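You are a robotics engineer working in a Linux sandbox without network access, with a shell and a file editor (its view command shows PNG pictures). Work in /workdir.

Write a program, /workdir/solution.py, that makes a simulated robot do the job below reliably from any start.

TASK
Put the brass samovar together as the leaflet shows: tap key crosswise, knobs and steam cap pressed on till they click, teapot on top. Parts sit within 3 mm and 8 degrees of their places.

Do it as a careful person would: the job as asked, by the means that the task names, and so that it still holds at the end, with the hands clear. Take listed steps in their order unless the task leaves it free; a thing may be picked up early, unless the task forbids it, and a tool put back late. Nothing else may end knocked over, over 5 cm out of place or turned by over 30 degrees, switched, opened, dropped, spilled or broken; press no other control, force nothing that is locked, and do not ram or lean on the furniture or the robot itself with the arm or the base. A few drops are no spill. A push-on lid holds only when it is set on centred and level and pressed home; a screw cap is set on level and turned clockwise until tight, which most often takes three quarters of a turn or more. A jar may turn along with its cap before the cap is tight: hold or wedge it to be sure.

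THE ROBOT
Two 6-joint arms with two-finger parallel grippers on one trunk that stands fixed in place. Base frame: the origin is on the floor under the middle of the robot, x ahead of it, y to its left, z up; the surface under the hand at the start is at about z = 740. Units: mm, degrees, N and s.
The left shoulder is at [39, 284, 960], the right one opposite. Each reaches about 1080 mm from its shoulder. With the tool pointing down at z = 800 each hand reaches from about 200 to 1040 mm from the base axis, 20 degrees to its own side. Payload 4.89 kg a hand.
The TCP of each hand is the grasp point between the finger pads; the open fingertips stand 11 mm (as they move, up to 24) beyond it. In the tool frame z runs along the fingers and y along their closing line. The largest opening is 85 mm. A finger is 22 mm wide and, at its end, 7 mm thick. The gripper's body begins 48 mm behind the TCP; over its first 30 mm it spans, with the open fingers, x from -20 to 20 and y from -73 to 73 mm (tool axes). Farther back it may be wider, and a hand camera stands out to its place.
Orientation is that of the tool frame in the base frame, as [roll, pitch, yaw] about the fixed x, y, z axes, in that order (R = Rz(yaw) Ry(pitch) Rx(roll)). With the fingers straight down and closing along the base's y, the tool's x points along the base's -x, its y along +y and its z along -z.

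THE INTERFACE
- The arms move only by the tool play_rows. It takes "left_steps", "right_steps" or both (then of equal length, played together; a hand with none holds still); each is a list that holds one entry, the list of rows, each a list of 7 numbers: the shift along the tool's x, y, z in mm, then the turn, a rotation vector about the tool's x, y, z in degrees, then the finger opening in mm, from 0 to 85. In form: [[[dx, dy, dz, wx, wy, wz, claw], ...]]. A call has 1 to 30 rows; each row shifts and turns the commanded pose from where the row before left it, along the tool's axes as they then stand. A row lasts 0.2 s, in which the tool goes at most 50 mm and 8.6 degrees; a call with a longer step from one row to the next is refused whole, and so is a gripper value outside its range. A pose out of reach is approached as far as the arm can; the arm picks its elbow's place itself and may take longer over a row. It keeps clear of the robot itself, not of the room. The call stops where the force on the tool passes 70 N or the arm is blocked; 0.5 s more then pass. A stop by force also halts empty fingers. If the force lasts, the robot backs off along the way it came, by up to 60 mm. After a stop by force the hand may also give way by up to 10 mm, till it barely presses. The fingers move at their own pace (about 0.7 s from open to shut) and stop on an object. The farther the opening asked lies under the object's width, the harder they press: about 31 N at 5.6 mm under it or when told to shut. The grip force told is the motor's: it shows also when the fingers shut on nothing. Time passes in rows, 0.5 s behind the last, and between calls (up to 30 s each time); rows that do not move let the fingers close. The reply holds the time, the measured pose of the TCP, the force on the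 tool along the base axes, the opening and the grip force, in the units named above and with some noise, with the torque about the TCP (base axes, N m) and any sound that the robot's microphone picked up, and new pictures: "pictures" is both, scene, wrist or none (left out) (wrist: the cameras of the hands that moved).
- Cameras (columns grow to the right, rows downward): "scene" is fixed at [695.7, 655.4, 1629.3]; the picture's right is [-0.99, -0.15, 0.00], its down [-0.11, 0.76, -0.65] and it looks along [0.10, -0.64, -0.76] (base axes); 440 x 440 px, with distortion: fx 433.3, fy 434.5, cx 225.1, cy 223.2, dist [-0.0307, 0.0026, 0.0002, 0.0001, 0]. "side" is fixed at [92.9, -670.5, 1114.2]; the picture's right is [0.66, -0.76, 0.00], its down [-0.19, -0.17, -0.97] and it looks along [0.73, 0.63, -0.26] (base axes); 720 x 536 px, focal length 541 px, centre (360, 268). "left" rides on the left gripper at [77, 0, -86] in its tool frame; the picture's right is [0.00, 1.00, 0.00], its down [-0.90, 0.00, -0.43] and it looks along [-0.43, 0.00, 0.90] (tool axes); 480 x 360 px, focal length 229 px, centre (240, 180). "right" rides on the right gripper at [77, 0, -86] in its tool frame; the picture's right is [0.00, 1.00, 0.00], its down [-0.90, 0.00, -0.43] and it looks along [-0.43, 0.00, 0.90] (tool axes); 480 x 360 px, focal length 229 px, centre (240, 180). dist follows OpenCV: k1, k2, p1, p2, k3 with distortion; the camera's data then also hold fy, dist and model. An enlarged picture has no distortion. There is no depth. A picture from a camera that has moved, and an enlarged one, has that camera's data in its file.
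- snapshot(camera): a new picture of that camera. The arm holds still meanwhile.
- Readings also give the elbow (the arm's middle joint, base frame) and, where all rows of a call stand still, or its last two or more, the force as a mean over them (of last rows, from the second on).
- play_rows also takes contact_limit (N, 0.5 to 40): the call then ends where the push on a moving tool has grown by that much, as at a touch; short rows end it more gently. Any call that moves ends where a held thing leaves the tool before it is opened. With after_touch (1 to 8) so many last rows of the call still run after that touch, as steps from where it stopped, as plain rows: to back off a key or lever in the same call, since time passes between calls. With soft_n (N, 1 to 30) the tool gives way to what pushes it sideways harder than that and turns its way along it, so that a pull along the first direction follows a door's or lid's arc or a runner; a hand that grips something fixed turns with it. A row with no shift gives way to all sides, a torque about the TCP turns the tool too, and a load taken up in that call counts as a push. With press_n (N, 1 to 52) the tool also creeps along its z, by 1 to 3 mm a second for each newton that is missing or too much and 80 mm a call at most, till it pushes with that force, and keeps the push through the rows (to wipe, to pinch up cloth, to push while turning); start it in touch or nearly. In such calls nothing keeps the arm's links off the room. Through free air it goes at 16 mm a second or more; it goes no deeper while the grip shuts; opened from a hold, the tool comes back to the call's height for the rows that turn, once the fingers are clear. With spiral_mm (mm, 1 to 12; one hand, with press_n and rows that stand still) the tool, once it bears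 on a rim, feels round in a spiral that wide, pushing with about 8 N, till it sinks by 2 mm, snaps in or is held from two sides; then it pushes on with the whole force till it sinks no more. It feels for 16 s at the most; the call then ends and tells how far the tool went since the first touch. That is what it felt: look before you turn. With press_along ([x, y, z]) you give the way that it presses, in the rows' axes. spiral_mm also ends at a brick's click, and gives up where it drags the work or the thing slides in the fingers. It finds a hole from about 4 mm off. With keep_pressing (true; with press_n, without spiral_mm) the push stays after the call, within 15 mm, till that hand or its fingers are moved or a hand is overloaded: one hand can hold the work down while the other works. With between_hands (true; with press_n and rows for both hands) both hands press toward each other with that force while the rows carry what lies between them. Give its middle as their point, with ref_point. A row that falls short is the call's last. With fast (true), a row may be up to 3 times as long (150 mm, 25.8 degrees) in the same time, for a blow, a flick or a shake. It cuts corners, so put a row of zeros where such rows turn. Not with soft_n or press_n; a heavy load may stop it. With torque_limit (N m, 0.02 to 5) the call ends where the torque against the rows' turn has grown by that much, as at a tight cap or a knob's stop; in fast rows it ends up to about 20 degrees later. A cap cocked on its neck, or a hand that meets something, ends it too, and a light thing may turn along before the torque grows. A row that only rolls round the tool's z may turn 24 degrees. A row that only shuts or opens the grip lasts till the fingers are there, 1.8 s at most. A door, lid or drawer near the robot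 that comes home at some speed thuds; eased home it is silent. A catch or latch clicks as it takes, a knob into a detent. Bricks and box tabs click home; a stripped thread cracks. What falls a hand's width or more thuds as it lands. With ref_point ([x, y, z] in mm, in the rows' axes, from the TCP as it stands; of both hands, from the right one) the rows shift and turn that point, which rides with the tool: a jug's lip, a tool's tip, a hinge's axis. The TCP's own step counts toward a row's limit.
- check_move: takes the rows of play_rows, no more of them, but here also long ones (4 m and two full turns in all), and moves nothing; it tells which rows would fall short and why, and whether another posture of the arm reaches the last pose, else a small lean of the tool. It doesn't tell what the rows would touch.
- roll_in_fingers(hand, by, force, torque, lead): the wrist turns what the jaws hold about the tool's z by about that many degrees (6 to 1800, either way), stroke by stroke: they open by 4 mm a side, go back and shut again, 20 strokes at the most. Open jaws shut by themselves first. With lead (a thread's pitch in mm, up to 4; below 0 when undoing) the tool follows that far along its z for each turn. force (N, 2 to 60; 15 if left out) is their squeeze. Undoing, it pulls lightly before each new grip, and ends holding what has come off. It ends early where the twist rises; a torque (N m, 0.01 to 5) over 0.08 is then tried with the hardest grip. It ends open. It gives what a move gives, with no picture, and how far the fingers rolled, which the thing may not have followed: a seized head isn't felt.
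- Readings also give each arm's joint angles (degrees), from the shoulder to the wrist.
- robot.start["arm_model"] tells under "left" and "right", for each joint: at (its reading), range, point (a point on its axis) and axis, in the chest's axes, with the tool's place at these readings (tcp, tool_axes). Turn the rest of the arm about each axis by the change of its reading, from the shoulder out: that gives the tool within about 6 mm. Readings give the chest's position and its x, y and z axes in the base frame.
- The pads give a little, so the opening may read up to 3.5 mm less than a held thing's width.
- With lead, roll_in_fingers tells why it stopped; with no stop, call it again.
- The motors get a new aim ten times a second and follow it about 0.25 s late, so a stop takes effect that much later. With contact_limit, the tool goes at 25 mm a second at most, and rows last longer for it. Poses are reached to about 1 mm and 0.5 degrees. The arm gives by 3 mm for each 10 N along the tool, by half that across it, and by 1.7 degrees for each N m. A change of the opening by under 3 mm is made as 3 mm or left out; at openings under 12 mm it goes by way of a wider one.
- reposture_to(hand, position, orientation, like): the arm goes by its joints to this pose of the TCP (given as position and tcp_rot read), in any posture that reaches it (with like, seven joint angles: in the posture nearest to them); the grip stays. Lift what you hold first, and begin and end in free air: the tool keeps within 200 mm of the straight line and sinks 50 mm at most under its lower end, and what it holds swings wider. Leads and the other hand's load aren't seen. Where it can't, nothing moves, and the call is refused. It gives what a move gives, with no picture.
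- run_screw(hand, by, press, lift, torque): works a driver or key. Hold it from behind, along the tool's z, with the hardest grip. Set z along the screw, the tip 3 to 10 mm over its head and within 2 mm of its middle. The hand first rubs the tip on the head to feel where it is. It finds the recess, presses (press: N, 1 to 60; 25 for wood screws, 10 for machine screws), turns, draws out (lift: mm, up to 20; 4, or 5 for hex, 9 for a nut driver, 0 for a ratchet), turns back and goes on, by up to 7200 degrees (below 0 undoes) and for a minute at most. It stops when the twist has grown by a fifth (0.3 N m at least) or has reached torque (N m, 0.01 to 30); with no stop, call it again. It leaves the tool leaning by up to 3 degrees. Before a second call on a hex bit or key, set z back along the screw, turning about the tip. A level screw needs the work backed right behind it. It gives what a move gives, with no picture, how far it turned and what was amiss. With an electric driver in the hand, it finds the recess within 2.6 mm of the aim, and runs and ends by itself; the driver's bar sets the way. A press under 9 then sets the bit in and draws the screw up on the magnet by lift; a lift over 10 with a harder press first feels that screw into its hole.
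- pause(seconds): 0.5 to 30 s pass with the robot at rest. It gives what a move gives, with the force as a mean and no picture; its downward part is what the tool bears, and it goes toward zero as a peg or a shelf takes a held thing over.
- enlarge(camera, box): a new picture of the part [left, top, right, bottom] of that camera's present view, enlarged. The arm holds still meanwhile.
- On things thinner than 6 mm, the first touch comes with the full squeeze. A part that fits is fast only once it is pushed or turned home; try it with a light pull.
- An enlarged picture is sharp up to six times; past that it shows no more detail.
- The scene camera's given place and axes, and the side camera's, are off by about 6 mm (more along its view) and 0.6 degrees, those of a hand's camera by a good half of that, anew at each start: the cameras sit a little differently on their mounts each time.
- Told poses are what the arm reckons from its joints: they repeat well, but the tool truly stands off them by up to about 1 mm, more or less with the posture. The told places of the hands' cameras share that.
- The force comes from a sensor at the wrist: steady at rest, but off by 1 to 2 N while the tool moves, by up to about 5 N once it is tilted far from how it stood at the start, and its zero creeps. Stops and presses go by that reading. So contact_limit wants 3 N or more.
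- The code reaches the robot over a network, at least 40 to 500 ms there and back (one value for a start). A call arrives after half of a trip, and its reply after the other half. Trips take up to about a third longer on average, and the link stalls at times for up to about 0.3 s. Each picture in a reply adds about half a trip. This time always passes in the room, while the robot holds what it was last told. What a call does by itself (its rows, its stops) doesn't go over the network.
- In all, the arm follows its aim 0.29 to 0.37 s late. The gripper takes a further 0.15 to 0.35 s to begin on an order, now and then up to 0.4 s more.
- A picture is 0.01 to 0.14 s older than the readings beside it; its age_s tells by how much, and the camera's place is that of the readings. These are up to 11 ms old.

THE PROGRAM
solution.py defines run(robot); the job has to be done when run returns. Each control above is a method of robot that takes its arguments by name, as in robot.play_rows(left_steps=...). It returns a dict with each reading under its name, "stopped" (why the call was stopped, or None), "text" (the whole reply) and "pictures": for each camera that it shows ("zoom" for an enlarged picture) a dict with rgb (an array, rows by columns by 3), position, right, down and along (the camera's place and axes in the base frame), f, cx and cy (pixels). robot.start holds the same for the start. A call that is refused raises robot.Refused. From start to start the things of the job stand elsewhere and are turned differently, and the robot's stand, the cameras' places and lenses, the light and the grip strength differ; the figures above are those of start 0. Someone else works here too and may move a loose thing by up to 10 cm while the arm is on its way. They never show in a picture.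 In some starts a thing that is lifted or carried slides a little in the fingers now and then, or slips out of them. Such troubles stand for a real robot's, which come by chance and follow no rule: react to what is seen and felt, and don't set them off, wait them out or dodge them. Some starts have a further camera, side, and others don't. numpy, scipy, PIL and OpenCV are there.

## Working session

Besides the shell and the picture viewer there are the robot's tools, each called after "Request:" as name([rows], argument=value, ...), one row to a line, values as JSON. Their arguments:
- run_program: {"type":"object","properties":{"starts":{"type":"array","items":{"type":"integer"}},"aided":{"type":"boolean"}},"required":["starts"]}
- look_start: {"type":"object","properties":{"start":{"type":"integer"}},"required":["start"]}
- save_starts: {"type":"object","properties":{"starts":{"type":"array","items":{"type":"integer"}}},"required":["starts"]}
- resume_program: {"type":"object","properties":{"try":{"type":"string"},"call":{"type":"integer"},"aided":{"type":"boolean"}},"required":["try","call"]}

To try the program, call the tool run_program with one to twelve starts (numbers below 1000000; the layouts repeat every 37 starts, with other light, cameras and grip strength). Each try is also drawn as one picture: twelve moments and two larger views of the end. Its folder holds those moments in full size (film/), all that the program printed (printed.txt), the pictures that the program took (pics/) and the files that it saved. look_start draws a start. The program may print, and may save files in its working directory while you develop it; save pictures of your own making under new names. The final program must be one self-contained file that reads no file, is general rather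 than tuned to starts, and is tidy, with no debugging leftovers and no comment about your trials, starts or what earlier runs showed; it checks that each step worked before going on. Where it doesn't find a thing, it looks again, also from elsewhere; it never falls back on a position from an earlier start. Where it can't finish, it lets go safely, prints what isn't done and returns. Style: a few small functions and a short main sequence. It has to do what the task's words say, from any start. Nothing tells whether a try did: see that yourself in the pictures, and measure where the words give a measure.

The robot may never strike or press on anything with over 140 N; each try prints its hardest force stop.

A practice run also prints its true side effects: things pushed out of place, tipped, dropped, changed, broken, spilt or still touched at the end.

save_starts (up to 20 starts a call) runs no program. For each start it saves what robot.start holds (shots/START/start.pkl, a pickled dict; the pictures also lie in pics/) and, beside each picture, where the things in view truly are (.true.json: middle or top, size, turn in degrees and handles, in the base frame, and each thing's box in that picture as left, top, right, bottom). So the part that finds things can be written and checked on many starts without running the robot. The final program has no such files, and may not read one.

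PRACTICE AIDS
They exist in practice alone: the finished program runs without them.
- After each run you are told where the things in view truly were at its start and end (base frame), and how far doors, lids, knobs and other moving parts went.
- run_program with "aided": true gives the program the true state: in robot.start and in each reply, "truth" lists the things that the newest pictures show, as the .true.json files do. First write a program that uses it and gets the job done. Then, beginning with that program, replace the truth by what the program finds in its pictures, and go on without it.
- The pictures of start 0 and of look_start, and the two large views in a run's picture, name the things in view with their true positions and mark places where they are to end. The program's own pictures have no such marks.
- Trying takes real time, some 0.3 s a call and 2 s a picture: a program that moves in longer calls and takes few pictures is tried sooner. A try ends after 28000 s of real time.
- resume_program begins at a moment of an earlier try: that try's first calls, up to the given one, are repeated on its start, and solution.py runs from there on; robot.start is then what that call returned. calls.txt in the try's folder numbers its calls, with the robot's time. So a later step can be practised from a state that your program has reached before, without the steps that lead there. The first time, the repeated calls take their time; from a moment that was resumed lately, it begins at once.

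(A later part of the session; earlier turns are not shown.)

```bash
cd /workdir/dev && cat p4_arm.py p5_plan.py
```

```text
# ---------------------------------------------------------------- arms

HOVER = 55
DOWN = np.diag([-1.0, 1, -1, 1])
SIGN = {"left": 1, "right": -1}


def aimed(azimuth, tilt, roll=0.0):
    """The tool pointing down, then tilted toward azimuth; with tilt > 0 its camera is underneath."""
    return turn(azimuth * Z) @ turn(-tilt * Y) @ turn(roll * Z) @ DOWN


def posture(side, poses):
    """For an array of tool poses: the joints, the degrees to spare, and balls that cover the arm."""
    mirror = np.diag([1.0, SIGN[side], 1, 1])
    poses = mirror @ poses @ mirror
    shoulder = np.array([60, 420, 960])
    wrist = poses[..., :3, 3] - 242 * poses[..., :3, 2] - shoulder
    span = np.maximum(norm(wrist[..., :2], axis=-1), 135)
    pan = np.arctan2(wrist[..., 1], wrist[..., 0]) + np.arcsin(134 / span)
    ahead, aside = ring(1, 0, pan), ring(1, 0, pan + np.pi / 2)
    pitch = np.arctan2(-np.sum(ahead * poses[..., :3, 2], -1), -poses[..., 2, 2])
    sideways = [np.sum(aside * poses[..., :3, k], -1) for k in range(3)]
    out, up = np.sqrt(span ** 2 - 134 ** 2) - 100 * np.cos(pitch), wrist[..., 2] + 100 * np.sin(pitch)
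    elbow = np.arccos(np.clip((out ** 2 + up ** 2 - 425 ** 2 - 392 ** 2) / (2 * 425 * 392), -1, 1))
    lift = np.arctan2(out, up) - np.arctan2(392 * np.sin(elbow), 425 + 392 * np.cos(elbow))
    joints = np.degrees(np.stack([-pan, lift, elbow, lift + elbow - pitch, np.arccos(-sideways[2].clip(-1, 1)),
                                  np.arctan2(-sideways[0], sideways[1])], -1))
    spare = np.minimum(joints - (-70, -60, 6, -40, 15, -173), (80, 105, 150, 260, 163, 173) - joints).min(-1)
    at_elbow = 425 * (ahead * np.sin(lift)[..., None] + Z * np.cos(lift)[..., None])
    at_wrist = ahead * out[..., None] + Z * up[..., None]
    balls = [at_elbow + share * (at_wrist - at_elbow) for share in np.linspace(0, 1, 6)]
    balls += [at_wrist - 65 * aside, at_wrist - 134 * aside, wrist]
    return joints, spare, (np.stack(balls, -2) + shoulder) * (1, SIGN[side], 1)


def sweep(start, end, rise=0.0, pull=(0, 0, 0), wind=0, pace=35):
    """Poses from start to end along an arch, one for each row, with a gentle start and stop."""
    delta = end @ inv(start)
    quaternion = Rotation.from_matrix(delta[:3, :3]).as_quat(canonical=True)
    twist = np.degrees(2 * np.arctan2(quaternion[2], quaternion[3])) + wind
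    lean = turn_of(turn(-twist * Z) @ delta)
    a, b = start[:3, 3], end[:3, 3]
    bulge = rise * Z + pull
    t = np.linspace(0, 1, 50)[:, None]
    curve = a + (b - a) * (3 - 2 * t) * t ** 2 + bulge * 4 * t * (1 - t)
    effort = np.maximum(norm(np.diff(curve, axis=0), axis=1) / pace,
                        np.hypot(twist, norm(lean)) * 1.1 * np.diff(((3 - 2 * t) * t ** 2)[:, 0]) / 7.5)
    effort = np.append(0, np.cumsum(effort + 1e-9))
    speeds = np.ones(int(effort[-1] + 1.8))
    speeds[[0, -1]] = 0.6
    poses = []
    for t in np.interp(np.cumsum(speeds) / speeds.sum() * effort[-1], effort, t[:, 0]):
        s = (3 - 2 * t) * t ** 2
        poses.append(turn(s * twist * Z) @ turn(s * lean) @ start)
        poses[-1][:3, 3] = a + (b - a) * s + bulge * 4 * t * (1 - t)
    return np.array(poses)


class Arm:
    """One arm: what it reads, where it is told to be, and its camera."""

    def __init__(self, robot, side):
        self.robot, self.side, self.snapped = robot, side, False
        self.read(robot.start)
        self.aim, self.opening = self.pose, 85.0
        told = np.eye(4)
        told[:3] = np.transpose([robot.start["pictures"][side][key] for key in ("right", "down", "along", "position")])
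        self.mount = inv(self.pose) @ told
        self.lens = {key: robot.start["pictures"][side][key] for key in ("f", "cx", "cy")}
        self.green = table_colour(robot.start["pictures"][side]["rgb"])
        self.home = shift(480, SIGN[side] * 450, 1120) @ DOWN

    def read(self, reply):
        reading = {key[len(self.side) + 1:]: value for key, value in reply.items() if key.startswith(self.side)}
        self.pose = shift(*reading["position"])
        self.pose[:3, :3] = Rotation.from_euler("xyz", reading["tcp_rot"], degrees=True).as_matrix()
        self.force = np.array(reading.get("mean force", reading["ft_force"]))
        self.gap, self.text = reading["finger_gap"], reply["text"]
        self.snapped |= any(sound in reply["text"] for sound in ("snap", "click"))

    def play(self, poses, **options):
        """Go through the poses, one row each. Returns why the arm stopped early, or None."""
        for first in range(0, len(poses), 30):
            rows = []
            for pose in poses[first:first + 30]:
                step, self.aim = inv(self.aim) @ pose, pose
                rows.append([*step[:3, 3].tolist(), *turn_of(step).tolist(), float(self.opening)])
            reply = self.robot.play_rows(**{self.side + "_steps": [rows]}, **options)
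            self.read(reply)
            if reply["stopped"]:
                self.aim = self.pose
                return reply["stopped"]
        return None

    def follow(self, path):
        """Go along a path through free air and come to rest at its end."""
        stopped = self.play([*path, path[-1], path[-1]])
        error = inv(self.aim) @ self.pose
        if norm(error[:3, 3]) > 2 or norm(turn_of(error)) > 1.2:
            self.aim = self.pose
        if stopped:
            raise Trouble(f"the {self.side} arm {stopped}")

    def straight(self, pose, pace=25):
        self.follow(sweep(self.aim, pose, pace=pace))

    def lower(self, pose, slow):
        """Go down to the pose, slowly over the last stretch. Returns whether a touch ended it."""
        pose = pose @ inv(self.pose) @ self.aim
        near = shift(z=min(slow, self.aim[2, 3] - pose[2, 3])) @ pose
        return self.play([*sweep(self.aim, near, pace=5), *sweep(near, pose, pace=1.6), pose, pose], contact_limit=4) is not None

    def feel_down(self, rest, floor):
        """Push lightly down to the floor height, giving way sideways. rest is the force read in free air."""
        self.play([self.aim] * 3)
        for _ in range(30):
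            push = self.force - rest
            if push[2] > 9 or self.pose[2, 3] < floor:
                break
            self.play([shift(*0.12 * push[:2], -1.5) @ self.aim] * 4)
        self.ease(rest)

    def press(self, rest, floor):
        """Push straight down, harder and harder, until something snaps home or the hand sinks to the floor height."""
        start = self.pose
        for _ in range(25):
            if self.snapped or (self.force - rest)[2] > 50 or self.pose[2, 3] < floor:
                break
            self.play([shift(*0.6 * (start - self.pose)[:2, 3], -2.2) @ self.aim] * 3)
        self.ease(rest)

    def ease(self, rest):
        """Take back most of a push."""
        if (self.force - rest)[2] > 3:
            self.play([shift(z=-0.8 * (self.aim - self.pose)[2, 3]) @ self.aim] * 3)

    def grip(self, opening):
        self.opening = opening
        self.play([self.aim] * 3)

    def let_go(self, opening):
        self.grip(opening)
        self.straight(shift(z=HOVER) @ self.aim)

    def snapshot(self):
        return View(self.robot.snapshot(camera=self.side)["pictures"][self.side], self.pose, self.mount, self.gap)

    def zoom(self, points, margin):
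        """An enlarged picture that shows the points with a margin (mm) round them."""
        local = apply(inv(self.pose @ self.mount), points)
        centre = np.array([self.lens["cx"], self.lens["cy"]])
        pixels = centre + self.lens["f"] * local[:, :2] / np.maximum(local[:, 2:], 30)
        need = np.ptp(pixels, axis=0) / 2 + self.lens["f"] * margin / max(local[:, 2].mean(), 30)
        half = centre * np.clip((need / centre).max(), 1 / 6, 1)
        middle = np.clip((pixels.min(0) + pixels.max(0)) / 2, half, 2 * centre - half)
        box = np.rint([*middle - half, *middle + half]).astype(int).tolist()
        return View(self.robot.enlarge(camera=self.side, box=box)["pictures"]["zoom"], self.pose, self.mount, self.gap)

    def calibrate(self):
        """Find how the camera truly sits on the hand, from a picture of the finger pads."""
        self.grip(50)
        faces = pad_faces(self.gap)
        view = self.zoom(apply(self.pose, skin(faces, 99)), 6)
        view.hand = [], self.pose
        pose, support = fit([view], faces, self.pose, np.array([3, 3, 3, 0.35, 0.35, 0.35]), view.camera)
        if support < 0.55:
            raise Trouble(f"the {self.side} camera does not show the finger pads clearly")
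        self.mount = inv(pose) @ view.camera


# ---------------------------------------------------------------- the room, grasps and paths

REGRASP = 4


class Room:
    """What is known of the table: the parts, how far its top goes and where the leaflet leans."""

    def __init__(self):
        self.parts = samovar()
        self.leaflet = np.array([[1500.0, 0, TABLE]])
        self.spots = np.zeros((0, 3))

    def known(self, but=None):
        return [part for part in self.parts if part.pose is not None and part is not but]

    def missing(self):
        return [part for part in self.parts if part.pose is None]

    def sort_knobs(self):
        """The knobs are alike: let the one that lies farther left be the left one."""
        left, right = (part for part in self.known() + self.missing() if "knob" in part.name)
        if right.pose is not None and left.pose[1, 3] < right.pose[1, 3]:
            left.pose, right.pose = right.pose, left.pose

    def cloud(self, but=None, fine=False):
        return np.vstack([self.leaflet, *(apply(part.pose, part.skin if fine else part.coarse) for part in self.known(but))])

    def chart(self, survey):
        """Map the table from the survey's masks. What covers its far side is taken as a leaning board."""
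        grid = np.stack(np.meshgrid(np.arange(480, 1300, 5), np.arange(-800, 801, 5), TABLE), -1)[:, :, 0]
        bare, covered, under = np.zeros((3, *grid.shape[:2]), bool)
        for masks in survey:
            pixels, explained = masks.view.project(grid), masks.explained(self.known())
            for chart, mask in (bare, ~masks.filled), (covered, masks.filled & ~explained), (under, explained):
                chart |= masks.view.contains(pixels) & (sample(np.float32(mask & ~masks.hand), pixels / 2) > 0.9)
        board = covered & ~bare & (grid[..., 0] > 880) & (bare.sum(1, keepdims=True) > 40)
        board = cv2.morphologyEx(board.astype(np.uint8), cv2.MORPH_OPEN, square(9))
        for contour in cv2.findContours(board, cv2.RETR_EXTERNAL, cv2.CHAIN_APPROX_SIMPLE)[0]:
            cv2.fillConvexPoly(board, cv2.convexHull(contour), 1)
        heights = 11.0 * np.cumsum(board, 1)
        self.leaflet = np.vstack([self.leaflet, (grid + heights[..., None] * Z)[(board > 0) & (heights < 290)]])
        top = cv2.morphologyEx(np.uint8(bare | under), cv2.MORPH_CLOSE, square(5))
        self.spots = grid[::4, ::4][cv2.distanceTransform(top, cv2.DIST_L2, 3)[::4, ::4] > 14]

    def free_spots(self, part):
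        """Places where the part can be put down: its own, and some in easy reach."""
        radius = norm(part.box.half[:2]) if len(part.tilts) == 1 else norm(part.box.half)
        room = cKDTree(self.cloud(part)[:, :2]).query(self.spots[:, :2])[0] - radius
        room = np.minimum(room, norm(self.spots[:, :2] - self.parts[0].pose[:2, 3], axis=1) - 140 - radius)
        wishes = [part.middle(part.pose)[:2], *((x, y) for x in (700, 790) for y in (-280, -100, 100, 280))]
        costs = [norm(self.spots[:, :2] - wish, axis=1) - 2 * np.minimum(room, 80) + 1e4 * (room < 12) for wish in wishes]
        return [self.spots[k] for k in dict.fromkeys(map(np.argmin, costs)) if room[k] > 12]


class Shape:
    """Boxes that ride on the tool."""

    def __init__(self, boxes):
        corners = skin(boxes, 999)
        self.corners = corners[ConvexHull(corners).vertices]
        self.frames = np.float32(inv([box.frame for box in boxes])[:, :3])
        self.halves = np.float32([box.half for box in boxes])[..., None]

    def distance(self, tool, cloud, enough):
        """The least distance from the cloud to the boxes, up to enough."""
        local = inv(tool)[:3, :3] @ cloud.T + inv(tool)[:3, 3:]
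        low, high = self.corners.min(0)[:, None] - enough, self.corners.max(0)[:, None] + enough
        near = np.float32(local[:, np.all((local > low) & (local < high), axis=0)])
        over = np.maximum(np.abs(self.frames[..., :3] @ near + self.frames[..., 3:]) - self.halves, 0)
        return np.sqrt(np.sum(over ** 2, 1).min(initial=enough ** 2))

    def clearance(self, tool, cloud, enough):
        """The least distance from the cloud, up to enough, on the way down to the tool's pose."""
        height, least = 0, enough
        while height < HOVER + 4 and least > 2:
            distance = self.distance(shift(z=height) @ tool, cloud, enough + 12)
            least = min(least, distance)
            height += distance - least + 4
        return least

    def headroom(self, tools, balls):
        """For an array of tool poses: how far the boxes and the arm's balls stay above the table."""
        boxes = (tools[..., 2, :3] @ self.corners.T).min(-1) + tools[..., 2, 3]
        return np.minimum(boxes, (balls[..., 2] - 65 + np.maximum(460 - balls[..., 0], 0) * 3).min(-1)) - TABLE


def loaded(part, held, gap):
    """The hand's shape with a part in it."""
    return Shape([*gripper(gap), Block(-part.box.half, part.box.half, held @ part.box.frame)])


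def route(side, start, target, shape, cloud):
    """A path from start to target that the arm can follow without touching anything, or None."""
    def room(tool):
        balls = posture(side, tool)[2]
        return min(shape.distance(tool, cloud, 30), cdist(balls, cloud[::5]).min() - 65, shape.headroom(tool, balls))

    ends = [(tool[:3, 3], room(tool) - 2) for tool in (start, target)]
    back = np.array([60, SIGN[side] * 420, 0]) - (ends[0][0] + ends[1][0]) * (0.5, 0.5, 0)
    for margin, rise, pull, wind in itertools.product((25, 10), (0, 40, 90, 150, 230), (0, 60, 140, 240), (0, 360, -360)):
        path = sweep(start, target, rise, pull * back / norm(back), wind)
        joints, spare, _ = posture(side, np.array([start, *path]))
        if spare[1:].min() > min(spare[0] - 1, 0) and np.abs(np.diff(joints, axis=0)).max() < 30 and all(
                room(tool) > min(margin, *(end + norm(tool[:3, 3] - at) / 8 for at, end in ends)) for tool in path):
            return path
    return None


class Grasps:
    """The tool's poses, in the part's frame, in which it can hold the part.

    The first index tells the way of holding; the second runs over the part's equal turns."""
    TOUCHES = (12, 0), (8, 0), (5, 0), (3.5, 0), (6, 5), (6, -5), (3.5, 3.5), (3.5, -3.5), (3.5, 7), (3.5, -7)

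    def __init__(self, part):
        self.part = part
        self.shapes = [Shape(gripper(hold.width + 4)[:8] + gripper(opening_for(hold.width))) for hold in part.holds]
        ways, costs, self.holds = [], [], []
        for index, (low, high, width, turns, leans, frame) in enumerate(part.holds):
            heights, tip = {(low + high) / 2, max(high - 2.5, low)}, finger_tip(width)
            aims = [shift(z=z) @ aimed(yaw, lean) for z in heights for lean in leans for yaw in turns]
            tools = np.array([aim @ shift(x, 0, depth - tip) for aim in aims for depth, x in self.TOUCHES])
            line = inv(tools) @ np.linspace((0, 0, low, 1), (0, 0, high, 1), 12).T
            inside = np.minimum(11 - np.abs(line[:, 0]), tip - line[:, 2])
            ways.append(frame @ tools)
            costs.append(10 / inside.max(1) + 1 / (inside > 1).mean(1) - 1 + 2 * index)
            self.holds += [index] * len(tools)
        self.costs = np.concatenate(costs)
        self.tools = np.array([turn(360 / part.mates * k * Z) for k in range(part.mates)]) @ np.vstack(ways)[:, None]

    @cache
    def fits(self, way):
        return self.shapes[self.holds[way]].distance(self.tools[way, 0], self.part.skin, 2) > 1.6


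def opening_for(width):
    return min(max(width + 14, 24), 85)


class Access:
    """The cost, for each hand, of each grasp of a part at one pose. Collisions are checked on demand."""

    def __init__(self, grasps, pose, cloud, margin=9):
        self.grasps, self.pose, self.cloud, self.margin, self.checked = grasps, pose, cloud, margin, set()
        upward = pose[2, :3] @ grasps.tools[..., :3, :3]
        ways, mates = np.nonzero((np.abs(upward[..., 1]) < 0.4) & (upward[..., 2] < 0.1))
        tools = pose @ grasps.tools[ways, mates]
        self.costs = np.full((2, *upward.shape[:2]), np.inf, np.float32)
        for costs, side in zip(self.costs, SIGN):
            _, spare, balls = posture(side, tools)
            spare = np.minimum(spare, posture(side, shift(z=HOVER + 5) @ tools)[1])
            height = np.choose(np.take(grasps.holds, ways), [shape.headroom(tools, balls) for shape in grasps.shapes])
            strain = 20 / (np.maximum(spare, 0) + 3) + 3 / np.maximum(height, 1)
            strain += 15 * np.abs(tools[:, 2, 1]) + 4 * (1 + tools[:, 2, 2])
            costs[ways, mates] = np.where((spare > 2) & (height > 1.5), strain, np.inf)

    @cached_property
    def near(self):
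        return self.cloud[norm(self.cloud - self.grasps.part.middle(self.pose), axis=1) < 330]

    def tool(self, hand, way):
        """The tool's pose for the cheapest turn of this grasp, or None if its check has made it dearer."""
        mate = self.costs[hand, way].argmin()
        tool, extra = self.pose @ self.grasps.tools[way, mate], np.zeros(2)
        if (way, mate) not in self.checked:
            self.checked.add((way, mate))
            room = self.grasps.shapes[self.grasps.holds[way]].clearance(tool, self.near, self.margin)
            extra[:] = [0.6 * (self.margin - room) if room > 2.4 and cdist(posture(side, tool)[2], self.cloud[::25]).min() > 75
                        else np.inf for side in SIGN]
            self.costs[:, way, mate] += extra
        return tool if extra[hand] < 0.2 else None


Move = namedtuple("Move", "cost hand way pick put end")


def shared_grasp(start, end):
    """The cheapest move with one grasp that suits both poses."""
    while np.isfinite((costs := start.grasps.costs + start.costs.min(-1) + end.costs.min(-1)).min()):
        hand, way = np.unravel_index(costs.argmin(), costs.shape)
        if not start.grasps.fits(way):
            start.grasps.costs[way] = np.inf
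        elif (put := end.tool(hand, way)) is not None and (pick := start.tool(hand, way)) is not None:
            return Move(costs.min(), hand, way, pick, put, end)
    return Move(np.inf, *[None] * 5)


def cheapest_chain(stops, ends, legs):
    """The cheapest series of stops from the first to one of the ends, as far as is known, and its cost."""
    costs = np.array([stop.costs.min(-1) + (stop.grasps.costs + REGRASP) / 2 for stop in stops]).reshape(len(stops), -1)
    done = np.array([stop in ends for stop in stops])
    to_go, chains = np.where(done, 0, np.inf), [[stop] for stop in stops]
    for _ in range(legs):
        arrive = costs + to_go[:, None]
        total = costs + arrive.min(0)
        following = arrive.argmin(0)[total.argmin(1)]
        chains = [[stop] + ([] if end else chains[k]) for stop, end, k in zip(stops, done, following)]
        to_go = np.where(done, 0, total.min(1))
    return chains[0], to_go[0]


def first_move(stops, ends, legs, cloud):
    """The first move of the cheapest chain that can be carried out, or None."""
    part, holds, up = stops[0].grasps.part, stops[0].grasps.holds, shift(z=HOVER)
    while np.isfinite((found := cheapest_chain(stops, ends, legs))[1]):
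        moves = [shared_grasp(*pair) for pair in itertools.pairwise(found[0])]
        if sum(move.cost + REGRASP for move in moves) < found[1] + 0.5:
            _, hand, way, pick, put, end = moves[0]
            shape = loaded(part, inv(put) @ end.pose, part.holds[holds[way]].width)
            if route(list(SIGN)[hand], up @ pick, up @ put, shape, cloud) is not None:
                return moves[0]
            alike = np.sum((inv(put) @ end.pose @ end.grasps.tools)[..., [0, 1, 2], [0, 1, 2]], -1) > 2.9
            end.costs[hand][alike] = np.inf
    return None


def plan(room, part, seat):
    """The part's next move toward the seat; without a seat, to anywhere clear of the samovar.

    Returns the hand, the grasp, its width, and the part's pose after the move."""
    grasps, cloud = Grasps(part), room.cloud(part, fine=True)
    start = Access(grasps, part.pose, cloud)
    ends = [] if seat is None else [Access(grasps, seat, cloud, 3.5)]
    move = ends and first_move([start, *ends], ends, 1, room.cloud(part))
    if not move or move.cost > 12:
        rests = [Access(grasps, shift(*spot[:2]) @ part.resting(tilt, yaw), cloud) for spot in room.free_spots(part)
                 for tilt in part.tilts for yaw in range(0, 360 if tilt else 360 // part.mates, 30)]
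        move = first_move([start, *ends, *rests], ends or rests, 3, room.cloud(part))
    if not move:
        raise Trouble(f"no hand can bring the {part.name} to its place")
    grasp = inv(move.end.pose) @ move.put
    part.pose = move.pick @ inv(grasp)
    return list(SIGN)[move.hand], grasp, part.holds[grasps.holds[move.way]].width, move.end.pose


def hemmed_in(room, part, urn):
    """Whether the part will be hard to get at once the urn is in its place."""
    if norm((part.middle(part.pose) - urn.place[:3, 3])[:2]) > 260:
        return False
    crowded = Access(Grasps(part), part.pose, np.vstack([room.cloud(part, fine=True), apply(urn.place, urn.skin)]))
    free = Access(crowded.grasps, part.pose, room.cloud(part, fine=True))
    return shared_grasp(crowded, crowded).cost > shared_grasp(free, free).cost + 2.5


def fingertip_pose(room, part):
    """The hand and the pose in which its shut fingertips rest on the part's top."""
    top, shape, cloud = apply(part.pose, 2 * part.box.half[2] * Z), Shape(gripper(0)), room.cloud(part, fine=True)
    for tilt, azimuth, roll, side in itertools.product((0, 10, 20, 30), range(0, 360, 30), (0, 180, 90, 270), SIGN):
        tool = shift(*top) @ aimed(azimuth, tilt, roll) @ shift(z=-finger_tip(0))
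        if posture(side, np.array([tool, shift(z=HOVER) @ tool]))[1].min() > 12 and shape.clearance(tool, cloud, 6) > 4:
            return side, tool
    raise Trouble(f"no fingertip can get at the {part.name}")
```

```bash
cd /workdir/dev && cat p6_job.py dbg.py
```

```text
# ---------------------------------------------------------------- the job

UP = shift(z=HOVER)
LOOKOUTS = [(720, 340, 1090, 0), (720, 90, 1090, 0), (800, 220, 1060, -50), (640, 450, 1030, 0), (780, 120, 1060, 60)]

# How far a pose may be off, along and about x, y and z.
ON_TABLE = np.array([2.5, 2.5, 0.7, 0, 0, 3])
IN_SEAT = np.array([1, 1, 0.5, 0, 0, 1])
ASKEW = np.array([1, 1, 1, 1, 1, 1])
IN_HAND = np.array([1, 0.5, 1, 0.7, 2, 0.7])


class Fitter:
    """Both arms and what they know of the room."""

    def __init__(self, robot):
        self.room = Room()
        self.arms = {side: Arm(robot, side) for side in SIGN}

    def go(self, arm, target, shape=None):
        """Move the arm through free air, by way of its home if there is no direct path."""
        shape = shape or Shape(gripper(arm.gap) + gripper(arm.opening))
        for stops in [arm.aim, target], [arm.aim, arm.home, target]:
            paths = [route(arm.side, *pair, shape, self.room.cloud()) for pair in itertools.pairwise(stops)]
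            if all(path is not None for path in paths):
                return arm.follow(np.vstack(paths))
        raise Trouble(f"the {arm.side} arm finds no free path")

    def travel(self, arm, target, shape=None):
        """Send the other arm home, then move this one."""
        for other in self.arms.values():
            if other is not arm and norm(other.aim - other.home) > 5:
                self.go(other, other.home)
        self.go(arm, target, shape)

    def scan(self, arm):
        """Take a picture and look closely at whatever in it could be a missing part."""
        masks, tried = Masks(arm.snapshot(), arm.green), []
        while self.room.missing() and len(tried) < 14 and (blob := masks.blob(self.room.known(), tried)):
            tried.append(blob)
            close = Masks(arm.zoom([blob[0]], 1.3 * blob[1] + 25), arm.green)
            if found := identify(close, blob[0], self.room.missing(), self.room.known()):
                found[0].pose = found[1]
        return masks

    def lookouts(self, stations):
        """Scan from each station with each arm."""
        for side, (x, y, z, yaw) in itertools.product(SIGN, stations):
            self.arms[side].opening = 85
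            self.travel(self.arms[side], shift(x, SIGN[side] * y, z) @ aimed(SIGN[side] * yaw, 0))
            yield self.scan(self.arms[side])

    def search(self, *parts):
        """Look from more and more places until these parts are found."""
        scans = itertools.chain(self.lookouts(LOOKOUTS[:2]), self.lookouts(LOOKOUTS[2:]))
        while lost := [part.name for part in parts if part.pose is None]:
            if next(scans, None) is None:
                raise Trouble(f"the {lost[0]} is nowhere to be seen")

    def prepare(self):
        """Calibrate both cameras, find all parts and map the table."""
        for arm in self.arms.values():
            self.go(arm, arm.home)
            arm.calibrate()
        survey = list(self.lookouts(LOOKOUTS[:2]))
        with suppress(Trouble):
            self.search(*self.room.parts)
        self.room.chart(survey)
        self.room.sort_knobs()

    def measure(self, arm, part, pose, spread, frame=None, others=()):
        """Fit the part near the pose in an enlarged picture, with a narrow and a wide search."""
        view = arm.zoom(apply(pose, part.coarse), 8)
        others = [*bodies(self.room.known(part)), *others]
        frame = shift(*part.middle(pose)) if frame is None else frame
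        (near, support), (far, better) = (fit([view], part.solids, pose, spread * k, frame, others)
                                          for k in (1, np.where(spread < 1, 1, 3)))
        if max(support, better) < 0.45:
            raise Trouble(f"the {part.name} is not where it should be")
        return far if better > support + 0.06 else near

    def pick(self, arm, part, grasp, width):
        """Go to the part, look at it again and shut the fingers on it. Returns its pose in the hand."""
        arm.opening = opening_for(width)
        self.travel(arm, UP @ part.pose @ grasp)
        planned, part.pose = part.pose, None
        part.pose = self.measure(arm, part, planned, ON_TABLE if planned[2, 3] < TABLE + 25 else ASKEW)
        tool = part.pose @ grasp
        if (np.abs(tool - planned @ grasp)[:3] > (0.1, 0.1, 0.1, 12)).any() \
                or Shape(gripper(arm.gap)).clearance(tool, self.room.cloud(part, fine=True), 3) < 2:
            raise Trouble(f"the {part.name} has moved")
        arm.straight(UP @ tool)
        touched = arm.lower(tool, 4)
        held, part.pose = inv(arm.pose) @ part.pose, None
        if not touched:
            arm.grip(0)
        if touched or abs(arm.gap - width) > 3.5:
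            arm.let_go(opening_for(width))
            raise Trouble(f"the fingers missed the {part.name}")
        return held

    def aim_part(self, arm, part, held, goal):
        """Measure the part in the hand, and its seat if it is bound there. Returns both poses."""
        carried = self.measure(arm, part, arm.pose @ held, IN_HAND, arm.pose @ shift(z=finger_tip(arm.gap) - 8))
        if goal is None:
            base = part.base
            seen = base.pose
            with suppress(OutOfSight):
                seen = self.measure(arm, base, seen, IN_SEAT, others=[(part.solids, carried)])
            base.pose = shift(z=base.pose[2, 3] - seen[2, 3]) @ seen
            goal = seen @ part.seat
        return inv(arm.pose) @ carried, goal

    def put(self, arm, part, held, goal):
        """Set the held part down at the goal on the table, or without a goal in its seat."""
        entry, clicks = (part.entry, part.clicks) if goal is None else (0, False)
        above = shift(z=entry + 18)
        arm.straight(UP @ arm.aim)
        self.travel(arm, above @ (part.place if goal is None else goal) @ inv(held), loaded(part, held, arm.gap))
        for _ in range(4):
            held, target = self.aim_part(arm, part, held, goal)
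            tool = target @ inv(held)
            arm.straight(shift(z=entry + 7) @ tool)
            rest, level, arm.snapped = arm.force, tool[2, 3] + 1.3 * clicks, False
            arm.lower(shift(z=-8) @ tool, 99)
            if arm.pose[2, 3] > level + 1.5:
                arm.feel_down(rest, level + 0.5)
            if arm.pose[2, 3] < level + 2.5 and arm.gap > 2:
                break
            arm.straight(above @ tool)
        else:
            raise Trouble(f"the {part.name} does not go down into its place")
        if clicks:
            arm.press(rest, level - 4)
        part.pose, part.mounted = target, clicks and arm.snapped
        arm.let_go(opening_for(arm.gap))

    def put_back(self, arm, part, held, origin):
        """After a failed move: if the part is still in the hand, set it down where it was taken from."""
        arm.grip(0)
        if arm.gap > 2:
            with suppress(Trouble):
                self.go(arm, UP @ origin, loaded(part, held, arm.gap))
            arm.lower(shift(z=TABLE - arm.aim[2, 3]) @ arm.aim, 0)
        arm.let_go(opening_for(arm.gap))

    def press_home(self, part):
        """Press on the part's top with shut fingertips until it clicks."""
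        side, tool = fingertip_pose(self.room, part)
        arm = self.arms[side]
        arm.opening = 0
        self.travel(arm, UP @ tool)
        arm.straight(shift(z=10) @ tool)
        rest, arm.snapped = arm.force, False
        arm.lower(shift(z=-4) @ tool, 99)
        arm.press(rest, tool[2, 3] - 4)
        part.mounted = arm.snapped
        arm.straight(UP @ tool)

    def check(self, arm, part):
        """Look whether the part that has just been let go sits in its place, and see to its click."""
        seen = self.measure(arm, part, part.pose, ASKEW)
        error = inv(part.pose) @ seen
        if norm(error[:3, 3]) > 2.5 + part.clicks or norm(turn_of(error)) > 5:
            part.pose = seen
            raise Trouble(f"the {part.name} does not sit right")
        part.pose = shift(z=part.place[2, 3] - seen[2, 3]) @ seen @ turn(swing(Z, seen[2, :3]))
        if part.clicks:
            self.press_home(part)
        else:
            part.mounted = True

    def move(self, part, seat):
        """Plan and make one move of the part: into the seat or on the way to it, or without a seat aside."""
        side, grasp, width, goal = plan(self.room, part, seat)
        arm = self.arms[side]
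        try:
            held = self.pick(arm, part, grasp, width)
            origin = arm.aim
            try:
                self.put(arm, part, held, None if goal is seat else goal)
            except Trouble:
                self.put_back(arm, part, held, origin)
                raise
            if goal is seat and not part.mounted:
                self.check(arm, part)
        finally:
            if part.pose is None:
                self.scan(arm)

    def set_aside(self, part, urn):
        """Move the part to a free spot if the urn, once in its place, would be in the way of taking it."""
        for _ in range(3):
            with suppress(Trouble):
                self.search(part)
                if hemmed_in(self.room, part, urn):
                    self.move(part, None)
                return

    def mount(self, part):
        """Move the part, looking and planning anew after any trouble, until it sits in its place."""
        why = "it keeps ending up elsewhere"
        for _ in range(10):
            self.search(part, part.base)
            try:
                self.move(part, part.place)
            except Trouble as trouble:
                why = trouble
            if part.mounted:
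                return
        raise Trouble(f"gave up on the {part.name}: {why}")

    def withdraw(self):
        for arm in self.arms.values():
            with suppress(Trouble):
                self.go(arm, arm.home)


def run(robot):
    fitter = Fitter(robot)
    _, _, grate, urn, *later = fitter.room.parts
    try:
        fitter.prepare()
        fitter.mount(grate)
        for part in later:
            fitter.set_aside(part, urn)
        for part in urn, *later:
            fitter.mount(part)
    except (Trouble, robot.Refused) as trouble:
        undone = ", ".join(part.name for part in (grate, urn, *later) if not part.mounted)
        print(f"Stopped, because {trouble}. Not in place: {undone}.")
    fitter.withdraw()


# ======== development only
import pickle, traceback, time as _time
np.set_printoptions(precision=1, suppress=True, linewidth=200)
LOG = []; STATE = dict(t=0, n=0)
def say(*a): print('%5.0f #%d' % (STATE['t'], STATE['n']), *a, file=open('dbg.txt', 'a'))
def overlay(view, solids, pose, others, label):
    im = view.rgb.copy()
    try:
        P = Probes(view, solids, pose, others); o, w = P.match(np.zeros(len(P.pixels)), 1.5)
        for p, k in zip(P.pixels, w): cv2.circle(im, tuple(np.rint(p * 8).astype(int)), 6, (0, 255, 255) if k > .3 else (255, 0, 255), -1, cv2.LINE_AA, 3)
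    except Exception: pass
    cv2.putText(im, label, (4, 18), 0, .6, (255, 255, 0), 2)
    cv2.imwrite('f%03d.jpg' % STATE['n'], im[..., ::-1])
def pack(view): return dict(rgb=view.rgb, f=view.f, c=view.centre, tool=view.tool, camera=view.camera, gap=STATE.get('gap'))
_fit = fit
def fit(views, solids, pose, spread, frame=None, others=()):
    r = _fit(views, solids, pose, spread, frame, others); STATE.setdefault('fits', []).append((views[0], solids, others, r)); return r
_measure = Fitter.measure
def measure(self, arm, part, pose, spread, frame=None, others=(), **k):
    STATE['fits'] = []; found = None; STATE['gap'] = arm.gap
    try:
        found = _measure(self, arm, part, pose, spread, frame, others, **k); return found
    finally:
        F = shift(*part.middle(pose)) if frame is None else frame
        kind = 'hand ' if frame is not None else 'table' if spread is ON_TABLE else 'seat ' if spread is IN_SEAT else 'put  '
        if STATE['fits']:
            view, solids, oth, r = STATE['fits'][0]; got = r[0] if found is None else found
            d = inv(F) @ got @ inv(pose) @ F
            say('  look', kind, part.name, 'sup', ' '.join('%.2f' % f[3][1] for f in STATE['fits']), 'd', d[:3, 3], turn_of(d), 'at', got[:3, 3], 'FAILED' * (found is None))
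            overlay(view, solids, got, oth, '%d %s %s' % (STATE['n'], kind, part.name))
            LOG.append(dict(kind=kind, n=STATE['n'], name=part.name, view=pack(view), pose=pose, spread=spread, frame=frame, got=got, others=[(p.name, p.pose) for p in self.room.known(part)], extra=[p for _, p in others]))
        else: say('  look', kind, part.name, 'out of sight')
Fitter.measure = measure
_identify = identify
def identify(masks, point, missing, known):
    STATE['fits'] = []; r = _identify(masks, point, missing, known)
    say('  blob', point[:2], r and (r[0].name, str(r[0].middle(r[1])), 'tilt %.0f yaw %.0f' % (angle_between(r[1][:3, 2], Z), np.degrees(np.arctan2(r[1][1, 0], r[1][0, 0])))), ' '.join('%.2f' % f[3][1] for f in STATE['fits']))
    overlay(masks.view, r[0].solids if r else [Block((0,0,0),(1,1,1))], r[1] if r else np.eye(4), bodies(known), '%d %s' % (STATE['n'], r and r[0].name))
    LOG.append(dict(kind='blob', n=STATE['n'], view=pack(masks.view), point=point, missing=[p.name for p in missing], others=[(p.name, p.pose) for p in known], got=r and (r[0].name, r[1])))
    return r
def _desc(side, T):
    z = T[:3, 2]; q, sp, _ = posture(side, T)
    return 'az%.0f tilt%.0f q6 %.0f sp%.0f' % (np.degrees(np.arctan2(z[1], z[0])), angle_between(z, -Z), q[5], sp)
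_plan = plan
def plan(room, part, seat):
    t = _time.time(); r = _plan(room, part, seat)
    say('PLAN', part.name, r[0], 'w', r[2], 'SEAT' if r[3] is seat else ('rest', r[3][:3, 3], round(r[3][2, 2])), _desc(r[0], part.pose @ r[1]), '->', _desc(r[0], r[3] @ r[1]), '%.1fs' % (_time.time() - t))
    return r
_play = Arm.play
def play(self, poses, **o):
    r = _play(self, poses, **o)
    odd = [l for l in self.text.split('\n') if not l.startswith(('left', 'right', 'chest', 't:', 'stopped'))]
    short = r and ('touch' if 'as was asked' in r else 'STOP ' + r)
    if r or o or odd or STATE.get('pressing'): say('    ' + (STATE.get('pressing') or ('lower' if o else 'move')), 'z %.1f' % self.pose[2, 3], 'to go', (poses[-1] - self.pose)[:3, 3], 'F', self.force, 'gap', self.gap, short or '', odd or '')
    return r
Arm.play = play
def _wrap(name):
    inner = getattr(Arm, name)
    def outer(*a, **k):
        STATE['pressing'] = name
        try: return inner(*a, **k)
        finally: STATE['pressing'] = False
    setattr(Arm, name, outer)
_wrap('press'); _wrap('feel_down')
def _loud(name):
    inner = getattr(Fitter, name)
    def outer(*a, **k):
        if name != 'move': say('DO', name)
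        try: return inner(*a, **k)
        except Trouble as e: say('TROUBLE in', name, ':', e); raise
    setattr(Fitter, name, outer)
for _n in 'move', 'put_back', 'press_home': _loud(_n)
_blob = Masks.blob
_scan = Fitter.scan
def scan(self, arm):
    known = [(p.name, p.pose) for p in self.room.known()]; say('SCAN', arm.side, arm.pose[:3, 3], 'missing', len(self.room.missing())); n = STATE['n']; STATE['gap'] = arm.gap
    m = _scan(self, arm); LOG.append(dict(kind='scan', n=n, view=pack(m.view), green=arm.green, others=known)); return m
Fitter.scan = scan
_chart = Room.chart
def chart(self, survey):
    _chart(self, survey); LOG.append(dict(kind='chart', n=STATE['n'], leaflet=self.leaflet, spots=self.spots, others=[(p.name, p.pose) for p in self.known()]))
Room.chart = chart
class Spy:
    def __init__(self, robot): self.robot = robot; self.start = robot.start; self.Refused = robot.Refused
    def __getattr__(self, name):
        def call(**k):
            r = getattr(self.robot, name)(**k); STATE['n'] += 1; STATE['t'] = r.get('t', STATE['t']); return r
        return call
_run = run
def run(robot):
    try: _run(Spy(robot))
    except Exception: say(traceback.format_exc()); print(traceback.format_exc()[-300:])
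    say('END'); pickle.dump(LOG, open('log.pkl', 'wb'))
```

```bash
cd /workdir/dev && ls; cat lib.py; echo ------; cat tplan.py; echo -----; cat show.sh ev.sh; echo -----; cat refine.py; echo ----; cat x1.py
```

```text
ba.py
build.sh
c1.py
c2.py
dbg.py
e1.py
e2.py
e3.py
e4.py
ev.sh
k0.py
kin_test.py
lib.py
ml.py
models0.py
mont.py
ov.py
p1_geom.py
p1_parts.py
p2_fit.py
p3_find.py
p4_arm.py
p5_plan.py
p6_job.py
p6_old.py
rect.py
refine.py
show.sh
st.pkl
t1.py
t2.py
t3.py
t4.py
t5.py
t6.py
t7.py
tplan.py
x1.py
import sys,pickle,time,json,glob; sys.path.insert(0,'/workdir/dev')
from mont import mont
for f in ('p1_geom.py','p1_parts.py','p2_fit.py','p3_find.py','p4_arm.py','p5_plan.py'): exec(compile(open('/workdir/dev/'+f).read(),f,'exec'))
np.set_printoptions(precision=2,suppress=True,linewidth=170)
NAMES={'fire grate':'grate','samovar urn':'urn','tap key':'tap key','samovar lid':'lid','samovar crown':'crown','small teapot':'teapot','small teapot lid':'teapot lid','lid knob':'knob','steam cap':'steam cap','key block':'key block','samovar stand':'stand'}
def truth_pose(t,part):
    n=NAMES[t['name']]; c=t['centre']
    if t['tilt']<45:
        yaw=-90 if n=='stand' else t['yaw']+180*(n=='teapot')
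        return shift(c[0],c[1],t['foot_top_z'][0])@turn(yaw*Z)@shift(0,29*(n=='urn'))
    return shift(*c[:2])@part.resting(part.tilts[1],t['yaw']+90+180*(n=='knob'))
def things(s):
    T={}
    for f in glob.glob(f'/workdir/shots/{s}/pics/*.true.json'):
        for t in json.load(open(f))['things']:
            if t['name'] in NAMES: T[t['name']+str(t['centre'])]=t
    return list(T.values())
def draw(view,solids,pose,others=(),s=1,im=None):
    im=cv2.resize(view.rgb,None,fx=s,fy=s,interpolation=cv2.INTER_CUBIC) if im is None else im
    try: P=Probes(view,solids,pose,others)
    except Trouble: return im
    o,w=P.match(np.zeros(len(P.pixels)),1.5)
    for p,k in zip(P.pixels,w):
        cv2.circle(im,tuple(np.rint(((p+.5)*s-.5)*8).astype(int)),6,(0,255,255) if k>.3 else (255,0,255),-1,cv2.LINE_AA,3)
    return im
def unpack(d):
    v=View(dict(rgb=d['rgb'],f=d['f'],cx=d['c'][0]+.5,cy=d['c'][1]+.5),d['tool'],inv(d['tool'])@d['camera'],d['gap'] or 85); return v
def logs(*runs):
    out=[]
    for r in runs:
        for e in pickle.load(open(glob.glob(f'/workdir/runs/{r}*/log.pkl')[0],'rb')):
            e['run']=r
            if e['kind']=='blob' and e['got']: e['name'],e['got']=e['got']
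            out.append(e)
    return out
def rectify(v,pose,xr,zr,s,step=10):
    xs=np.arange(xr[0],xr[1],1/s); zs=np.arange(zr[1],zr[0],-1/s)
    g=np.stack(np.broadcast_arrays(xs[None],0,zs[:,None]),-1)
    im=sample(v.rgb,v.project(apply(pose,g))).copy()
    for x in range(-100,101,step):
        for z in range(0,200,step): cv2.circle(im,(int((x-xr[0])*s),int((zr[1]-z)*s)),1,(255,255,255) if x and z%50 else (255,0,0),-1)
    return im
------
from lib import *
class FakeArm:
    def __init__(s,side): s.side=side; s.aim=s.home=shift(480,SIGN[side]*450,1120)@DOWN; s.gap=s.opening=85
def describe(side,T):
    z=T[:3,2]; q,sp,_=posture(side,T)
    return 'az%4.0f tilt%3.0f q6%5.0f sp%3.0f'%(np.degrees(np.arctan2(z[1],z[0])),angle_between(z,-Z),q[5],sp)
def layout(s):
    room=Room(); P={p.name:p for p in room.parts}
    for t in things(s):
        n=NAMES[t['name']]
        p=P[n] if n!='knob' else P['left knob'] if P['left knob'].pose is None else P['right knob']
        p.pose=truth_pose(t,p)
    if P['stand'].pose is None: P['stand'].pose=shift(870,100 if s==16 else 0,740)@turn(-90*Z)
    a,b=P['left knob'],P['right knob']
    if a.pose is not None and b.pose is not None and a.pose[1,3]<b.pose[1,3]: a.pose,b.pose=b.pose,a.pose
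    room.spots=np.array([(x,y,740.) for x in range(680,1000,20) for y in range(-480,481,20)])
    return room
def trial(room,verbose=True):
    arms={k:FakeArm(k) for k in SIGN}; bad=0
    todo=[(p,True) for p in room.parts[2:3]]+[(p,False) for p in room.parts[4:]]+[(p,True) for p in room.parts[3:]]
    for p,real in todo:
        if not real and (p.pose is None or not hemmed_in(room,p,room.parts[3])): continue
        if p.pose is None: p.pose=p.base.pose@p.seat; continue
        for leg in range(5):
            t=time.time(); seat=p.base.pose@p.seat if real else None
            try: side,g,w,goal=plan(room,p,seat); final=goal is seat
            except Trouble as e: print('   FAIL',e,p.pose[:3,3],p.pose[:3,2],p.base.pose[:3,3]); bad+=1; break
            t1=time.time()-t; a=arms[side]; arms[[k for k in SIGN if k!=side][0]].aim=arms[[k for k in SIGN if k!=side][0]].home
            up=shift(z=HOVER); a.gap=85
            r1=route(side,a.aim,up@p.pose@g,Shape(gripper(85)),room.cloud()); a.aim=up@p.pose@g; a.gap=a.opening=w
            load=[Block(-p.box.half,p.box.half,inv(g)@p.box.frame)]
            r2=route(side,a.aim,shift(z=p.entry+18)@goal@g,loaded(p,inv(g),w),room.cloud(p)); a.aim=up@goal@g; a.opening=85
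            c=apply(inv(g),[0,0,(p.holds[0][0]+p.holds[0][1])/2])
            if verbose or not final or r1 is None or r2 is None: print('  %-10s %-5s %s w%2.0f d%4.1f e%3.0f | %s | %s | %s %s  %.1fs %.1fs'%(p.name,side,'seat' if final else 'ASIDE' if not real else 'REST' if goal[2,2]>.9 else 'LIE ',w,finger_tip(w)-c[2],c[0],describe(side,p.pose@g),describe(side,goal@g),r1 if r1 is None else len(r1),r2 if r2 is None else len(r2),t1,time.time()-t-t1),flush=True)
            p.pose=goal
            if final or not real: break
        if real: p.pose=p.base.pose@p.seat
if __name__=='__main__':
    for s in map(int,sys.argv[1:]):
        room=layout(s); print(s,room.parts[0].pose[:2,3]); trial(room,len(sys.argv)<4)
-----
#!/bin/sh
grep -v ' blob \|  press \|  feel_down ' /workdir/runs/$1/dbg.txt | cut -c1-170
#!/bin/sh
for r in "$@"; do echo "== $r"; grep -E 'PLAN|TROUBLE|STOP|heard|FAILED|DO |SCAN|Error|out of sight' /workdir/runs/$r/dbg.txt | sed 's/; the commanded.*//; s/array(//; s/ q6 *[-0-9]*//g' | cut -c1-150; done
-----
from lib import *
def refine(L,S,iters=(4,3,3,2,2,1.5),sig=.3,which=None):
    for e in L: e['v']=unpack(e['view'])
    for blur in iters:
        idx={}; n=0; pri=[]; rows=[]; sup=[]
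        for si,s in enumerate(S):
            if isinstance(s,Lathe) and len(s.corners)>4 and (which is None or si in which):
                g=np.full(s.corners.shape,sig); g[s.corners[:,0]==0,0]=1e-4
                if si==0: g[s.corners[:,1]==0,1]=1e-4
                idx[si]=np.arange(n,n+g.size+3); n+=g.size+3; pri+=list(g.ravel())+[.2 if si else 1e-4]*3
        nm=n
        for e in L:
            Q=e['got']
            try: pr=Probes(e['v'],S,Q,e.get('occ',()))
            except Trouble: continue
            off,w=pr.match(np.zeros(len(pr.points)),blur); sup.append(w.mean())
            loc=apply(inv(Q),pr.points); G=pr.rates(Q)[:,:3]; done=np.zeros(len(loc),bool); Jm=np.zeros((len(loc),nm))
            for si in idx:
                s=S[si]; l=apply(inv(s.frame),loc); rz=np.c_[np.hypot(l[:,0],l[:,1]),l[:,2]]
                t=np.clip(np.sum((rz[:,None]-s.corners[:-1])*s.sides,2)/np.sum(s.sides**2,1),0,1)
                d=norm(rz[:,None]-s.corners[:-1]-t[...,None]*s.sides,axis=2); j=d.argmin(1); on=(d.min(1)<1e-3)&~done; done|=on
                t=t[np.arange(len(j)),j]; Gl=G@s.frame[:3,:3]
                gr=np.sum(Gl[:,:2]*l[:,:2],1)/np.maximum(rz[:,0],1e-6); gz=Gl[:,2]
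                A=np.zeros((len(loc),len(s.corners),2)); ar=np.arange(len(j))
                for jj,ww in ((j,1-t),(j+1,t)): A[ar,jj,0]+=ww*gr*on; A[ar,jj,1]+=ww*gz*on
                Jm[:,idx[si]]=np.c_[A.reshape(len(loc),-1),G*on[:,None]]
            F=shift(*Q[:3,3]); rest=e['kind'] in('table','blob') and Q[2,2]>.9
            rows.append((e,np.r_[np.arange(nm),np.arange(n,n+6)],np.c_[Jm,pr.rates(F)],off,w,F)); n+=6
            pri+=[2,2,.05,.01,.01,3] if rest else [2,2,1,2,2,3]
        H=np.diag(1/np.array(pri)**2); b=np.zeros(n)
        for e,c,J,o,w,F in rows: H[np.ix_(c,c)]+=.1*J.T*w@J; b[c]+=.1*J.T*w@o
        x=np.linalg.solve(H,b)
        for e,c,J,o,w,F in rows: e['got']=F@nudge(x[c[-6:]])@inv(F)@e['got']
        for si,c in idx.items(): S[si]=Lathe(*(S[si].corners+x[c[:-3]].reshape(-1,2)).ravel(),frame=shift(*x[c[-3:]])@S[si].frame)
        print(np.mean(sup).round(3),end=' ',flush=True)
    for si in idx: print('\n',si,S[si].frame[:3,3].round(1),' '.join('%.1f,%.1f'%tuple(c) for c in S[si].corners))
    return S
RUNS='010_start0','013_start1','013_start2','013_start3','013_start4'
----

np.set_printoptions(precision=2, suppress=True, linewidth=200)
import pickle
def run(robot):
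    arm = Arm(robot, 'right'); out = []
    cam = robot.start['pictures']['side']
    base = np.array(cam['position']) + 450 * np.array(cam['along'])
    for yaw in (41, 131):
        pose = shift(520, -330, 940) @ turn(yaw * Z) @ DOWN
        arm.opening = 31; arm.straight(pose)
        d = arm.pose[:3, 3] + 100 * Z - cam['position']
        u, v = cam['cx'] + cam['f'] * (d @ cam['right']) / (d @ cam['along']), cam['cy'] + cam['f'] * (d @ cam['down']) / (d @ cam['along'])
        r = robot.enlarge(camera='side', box=[int(u - 180), max(int(v - 150), 0), int(u + 180), int(v + 150)])
        out.append((arm.pose, r['pictures']['zoom']))
    pickle.dump(out, open('hand.pkl', 'wb'))
```

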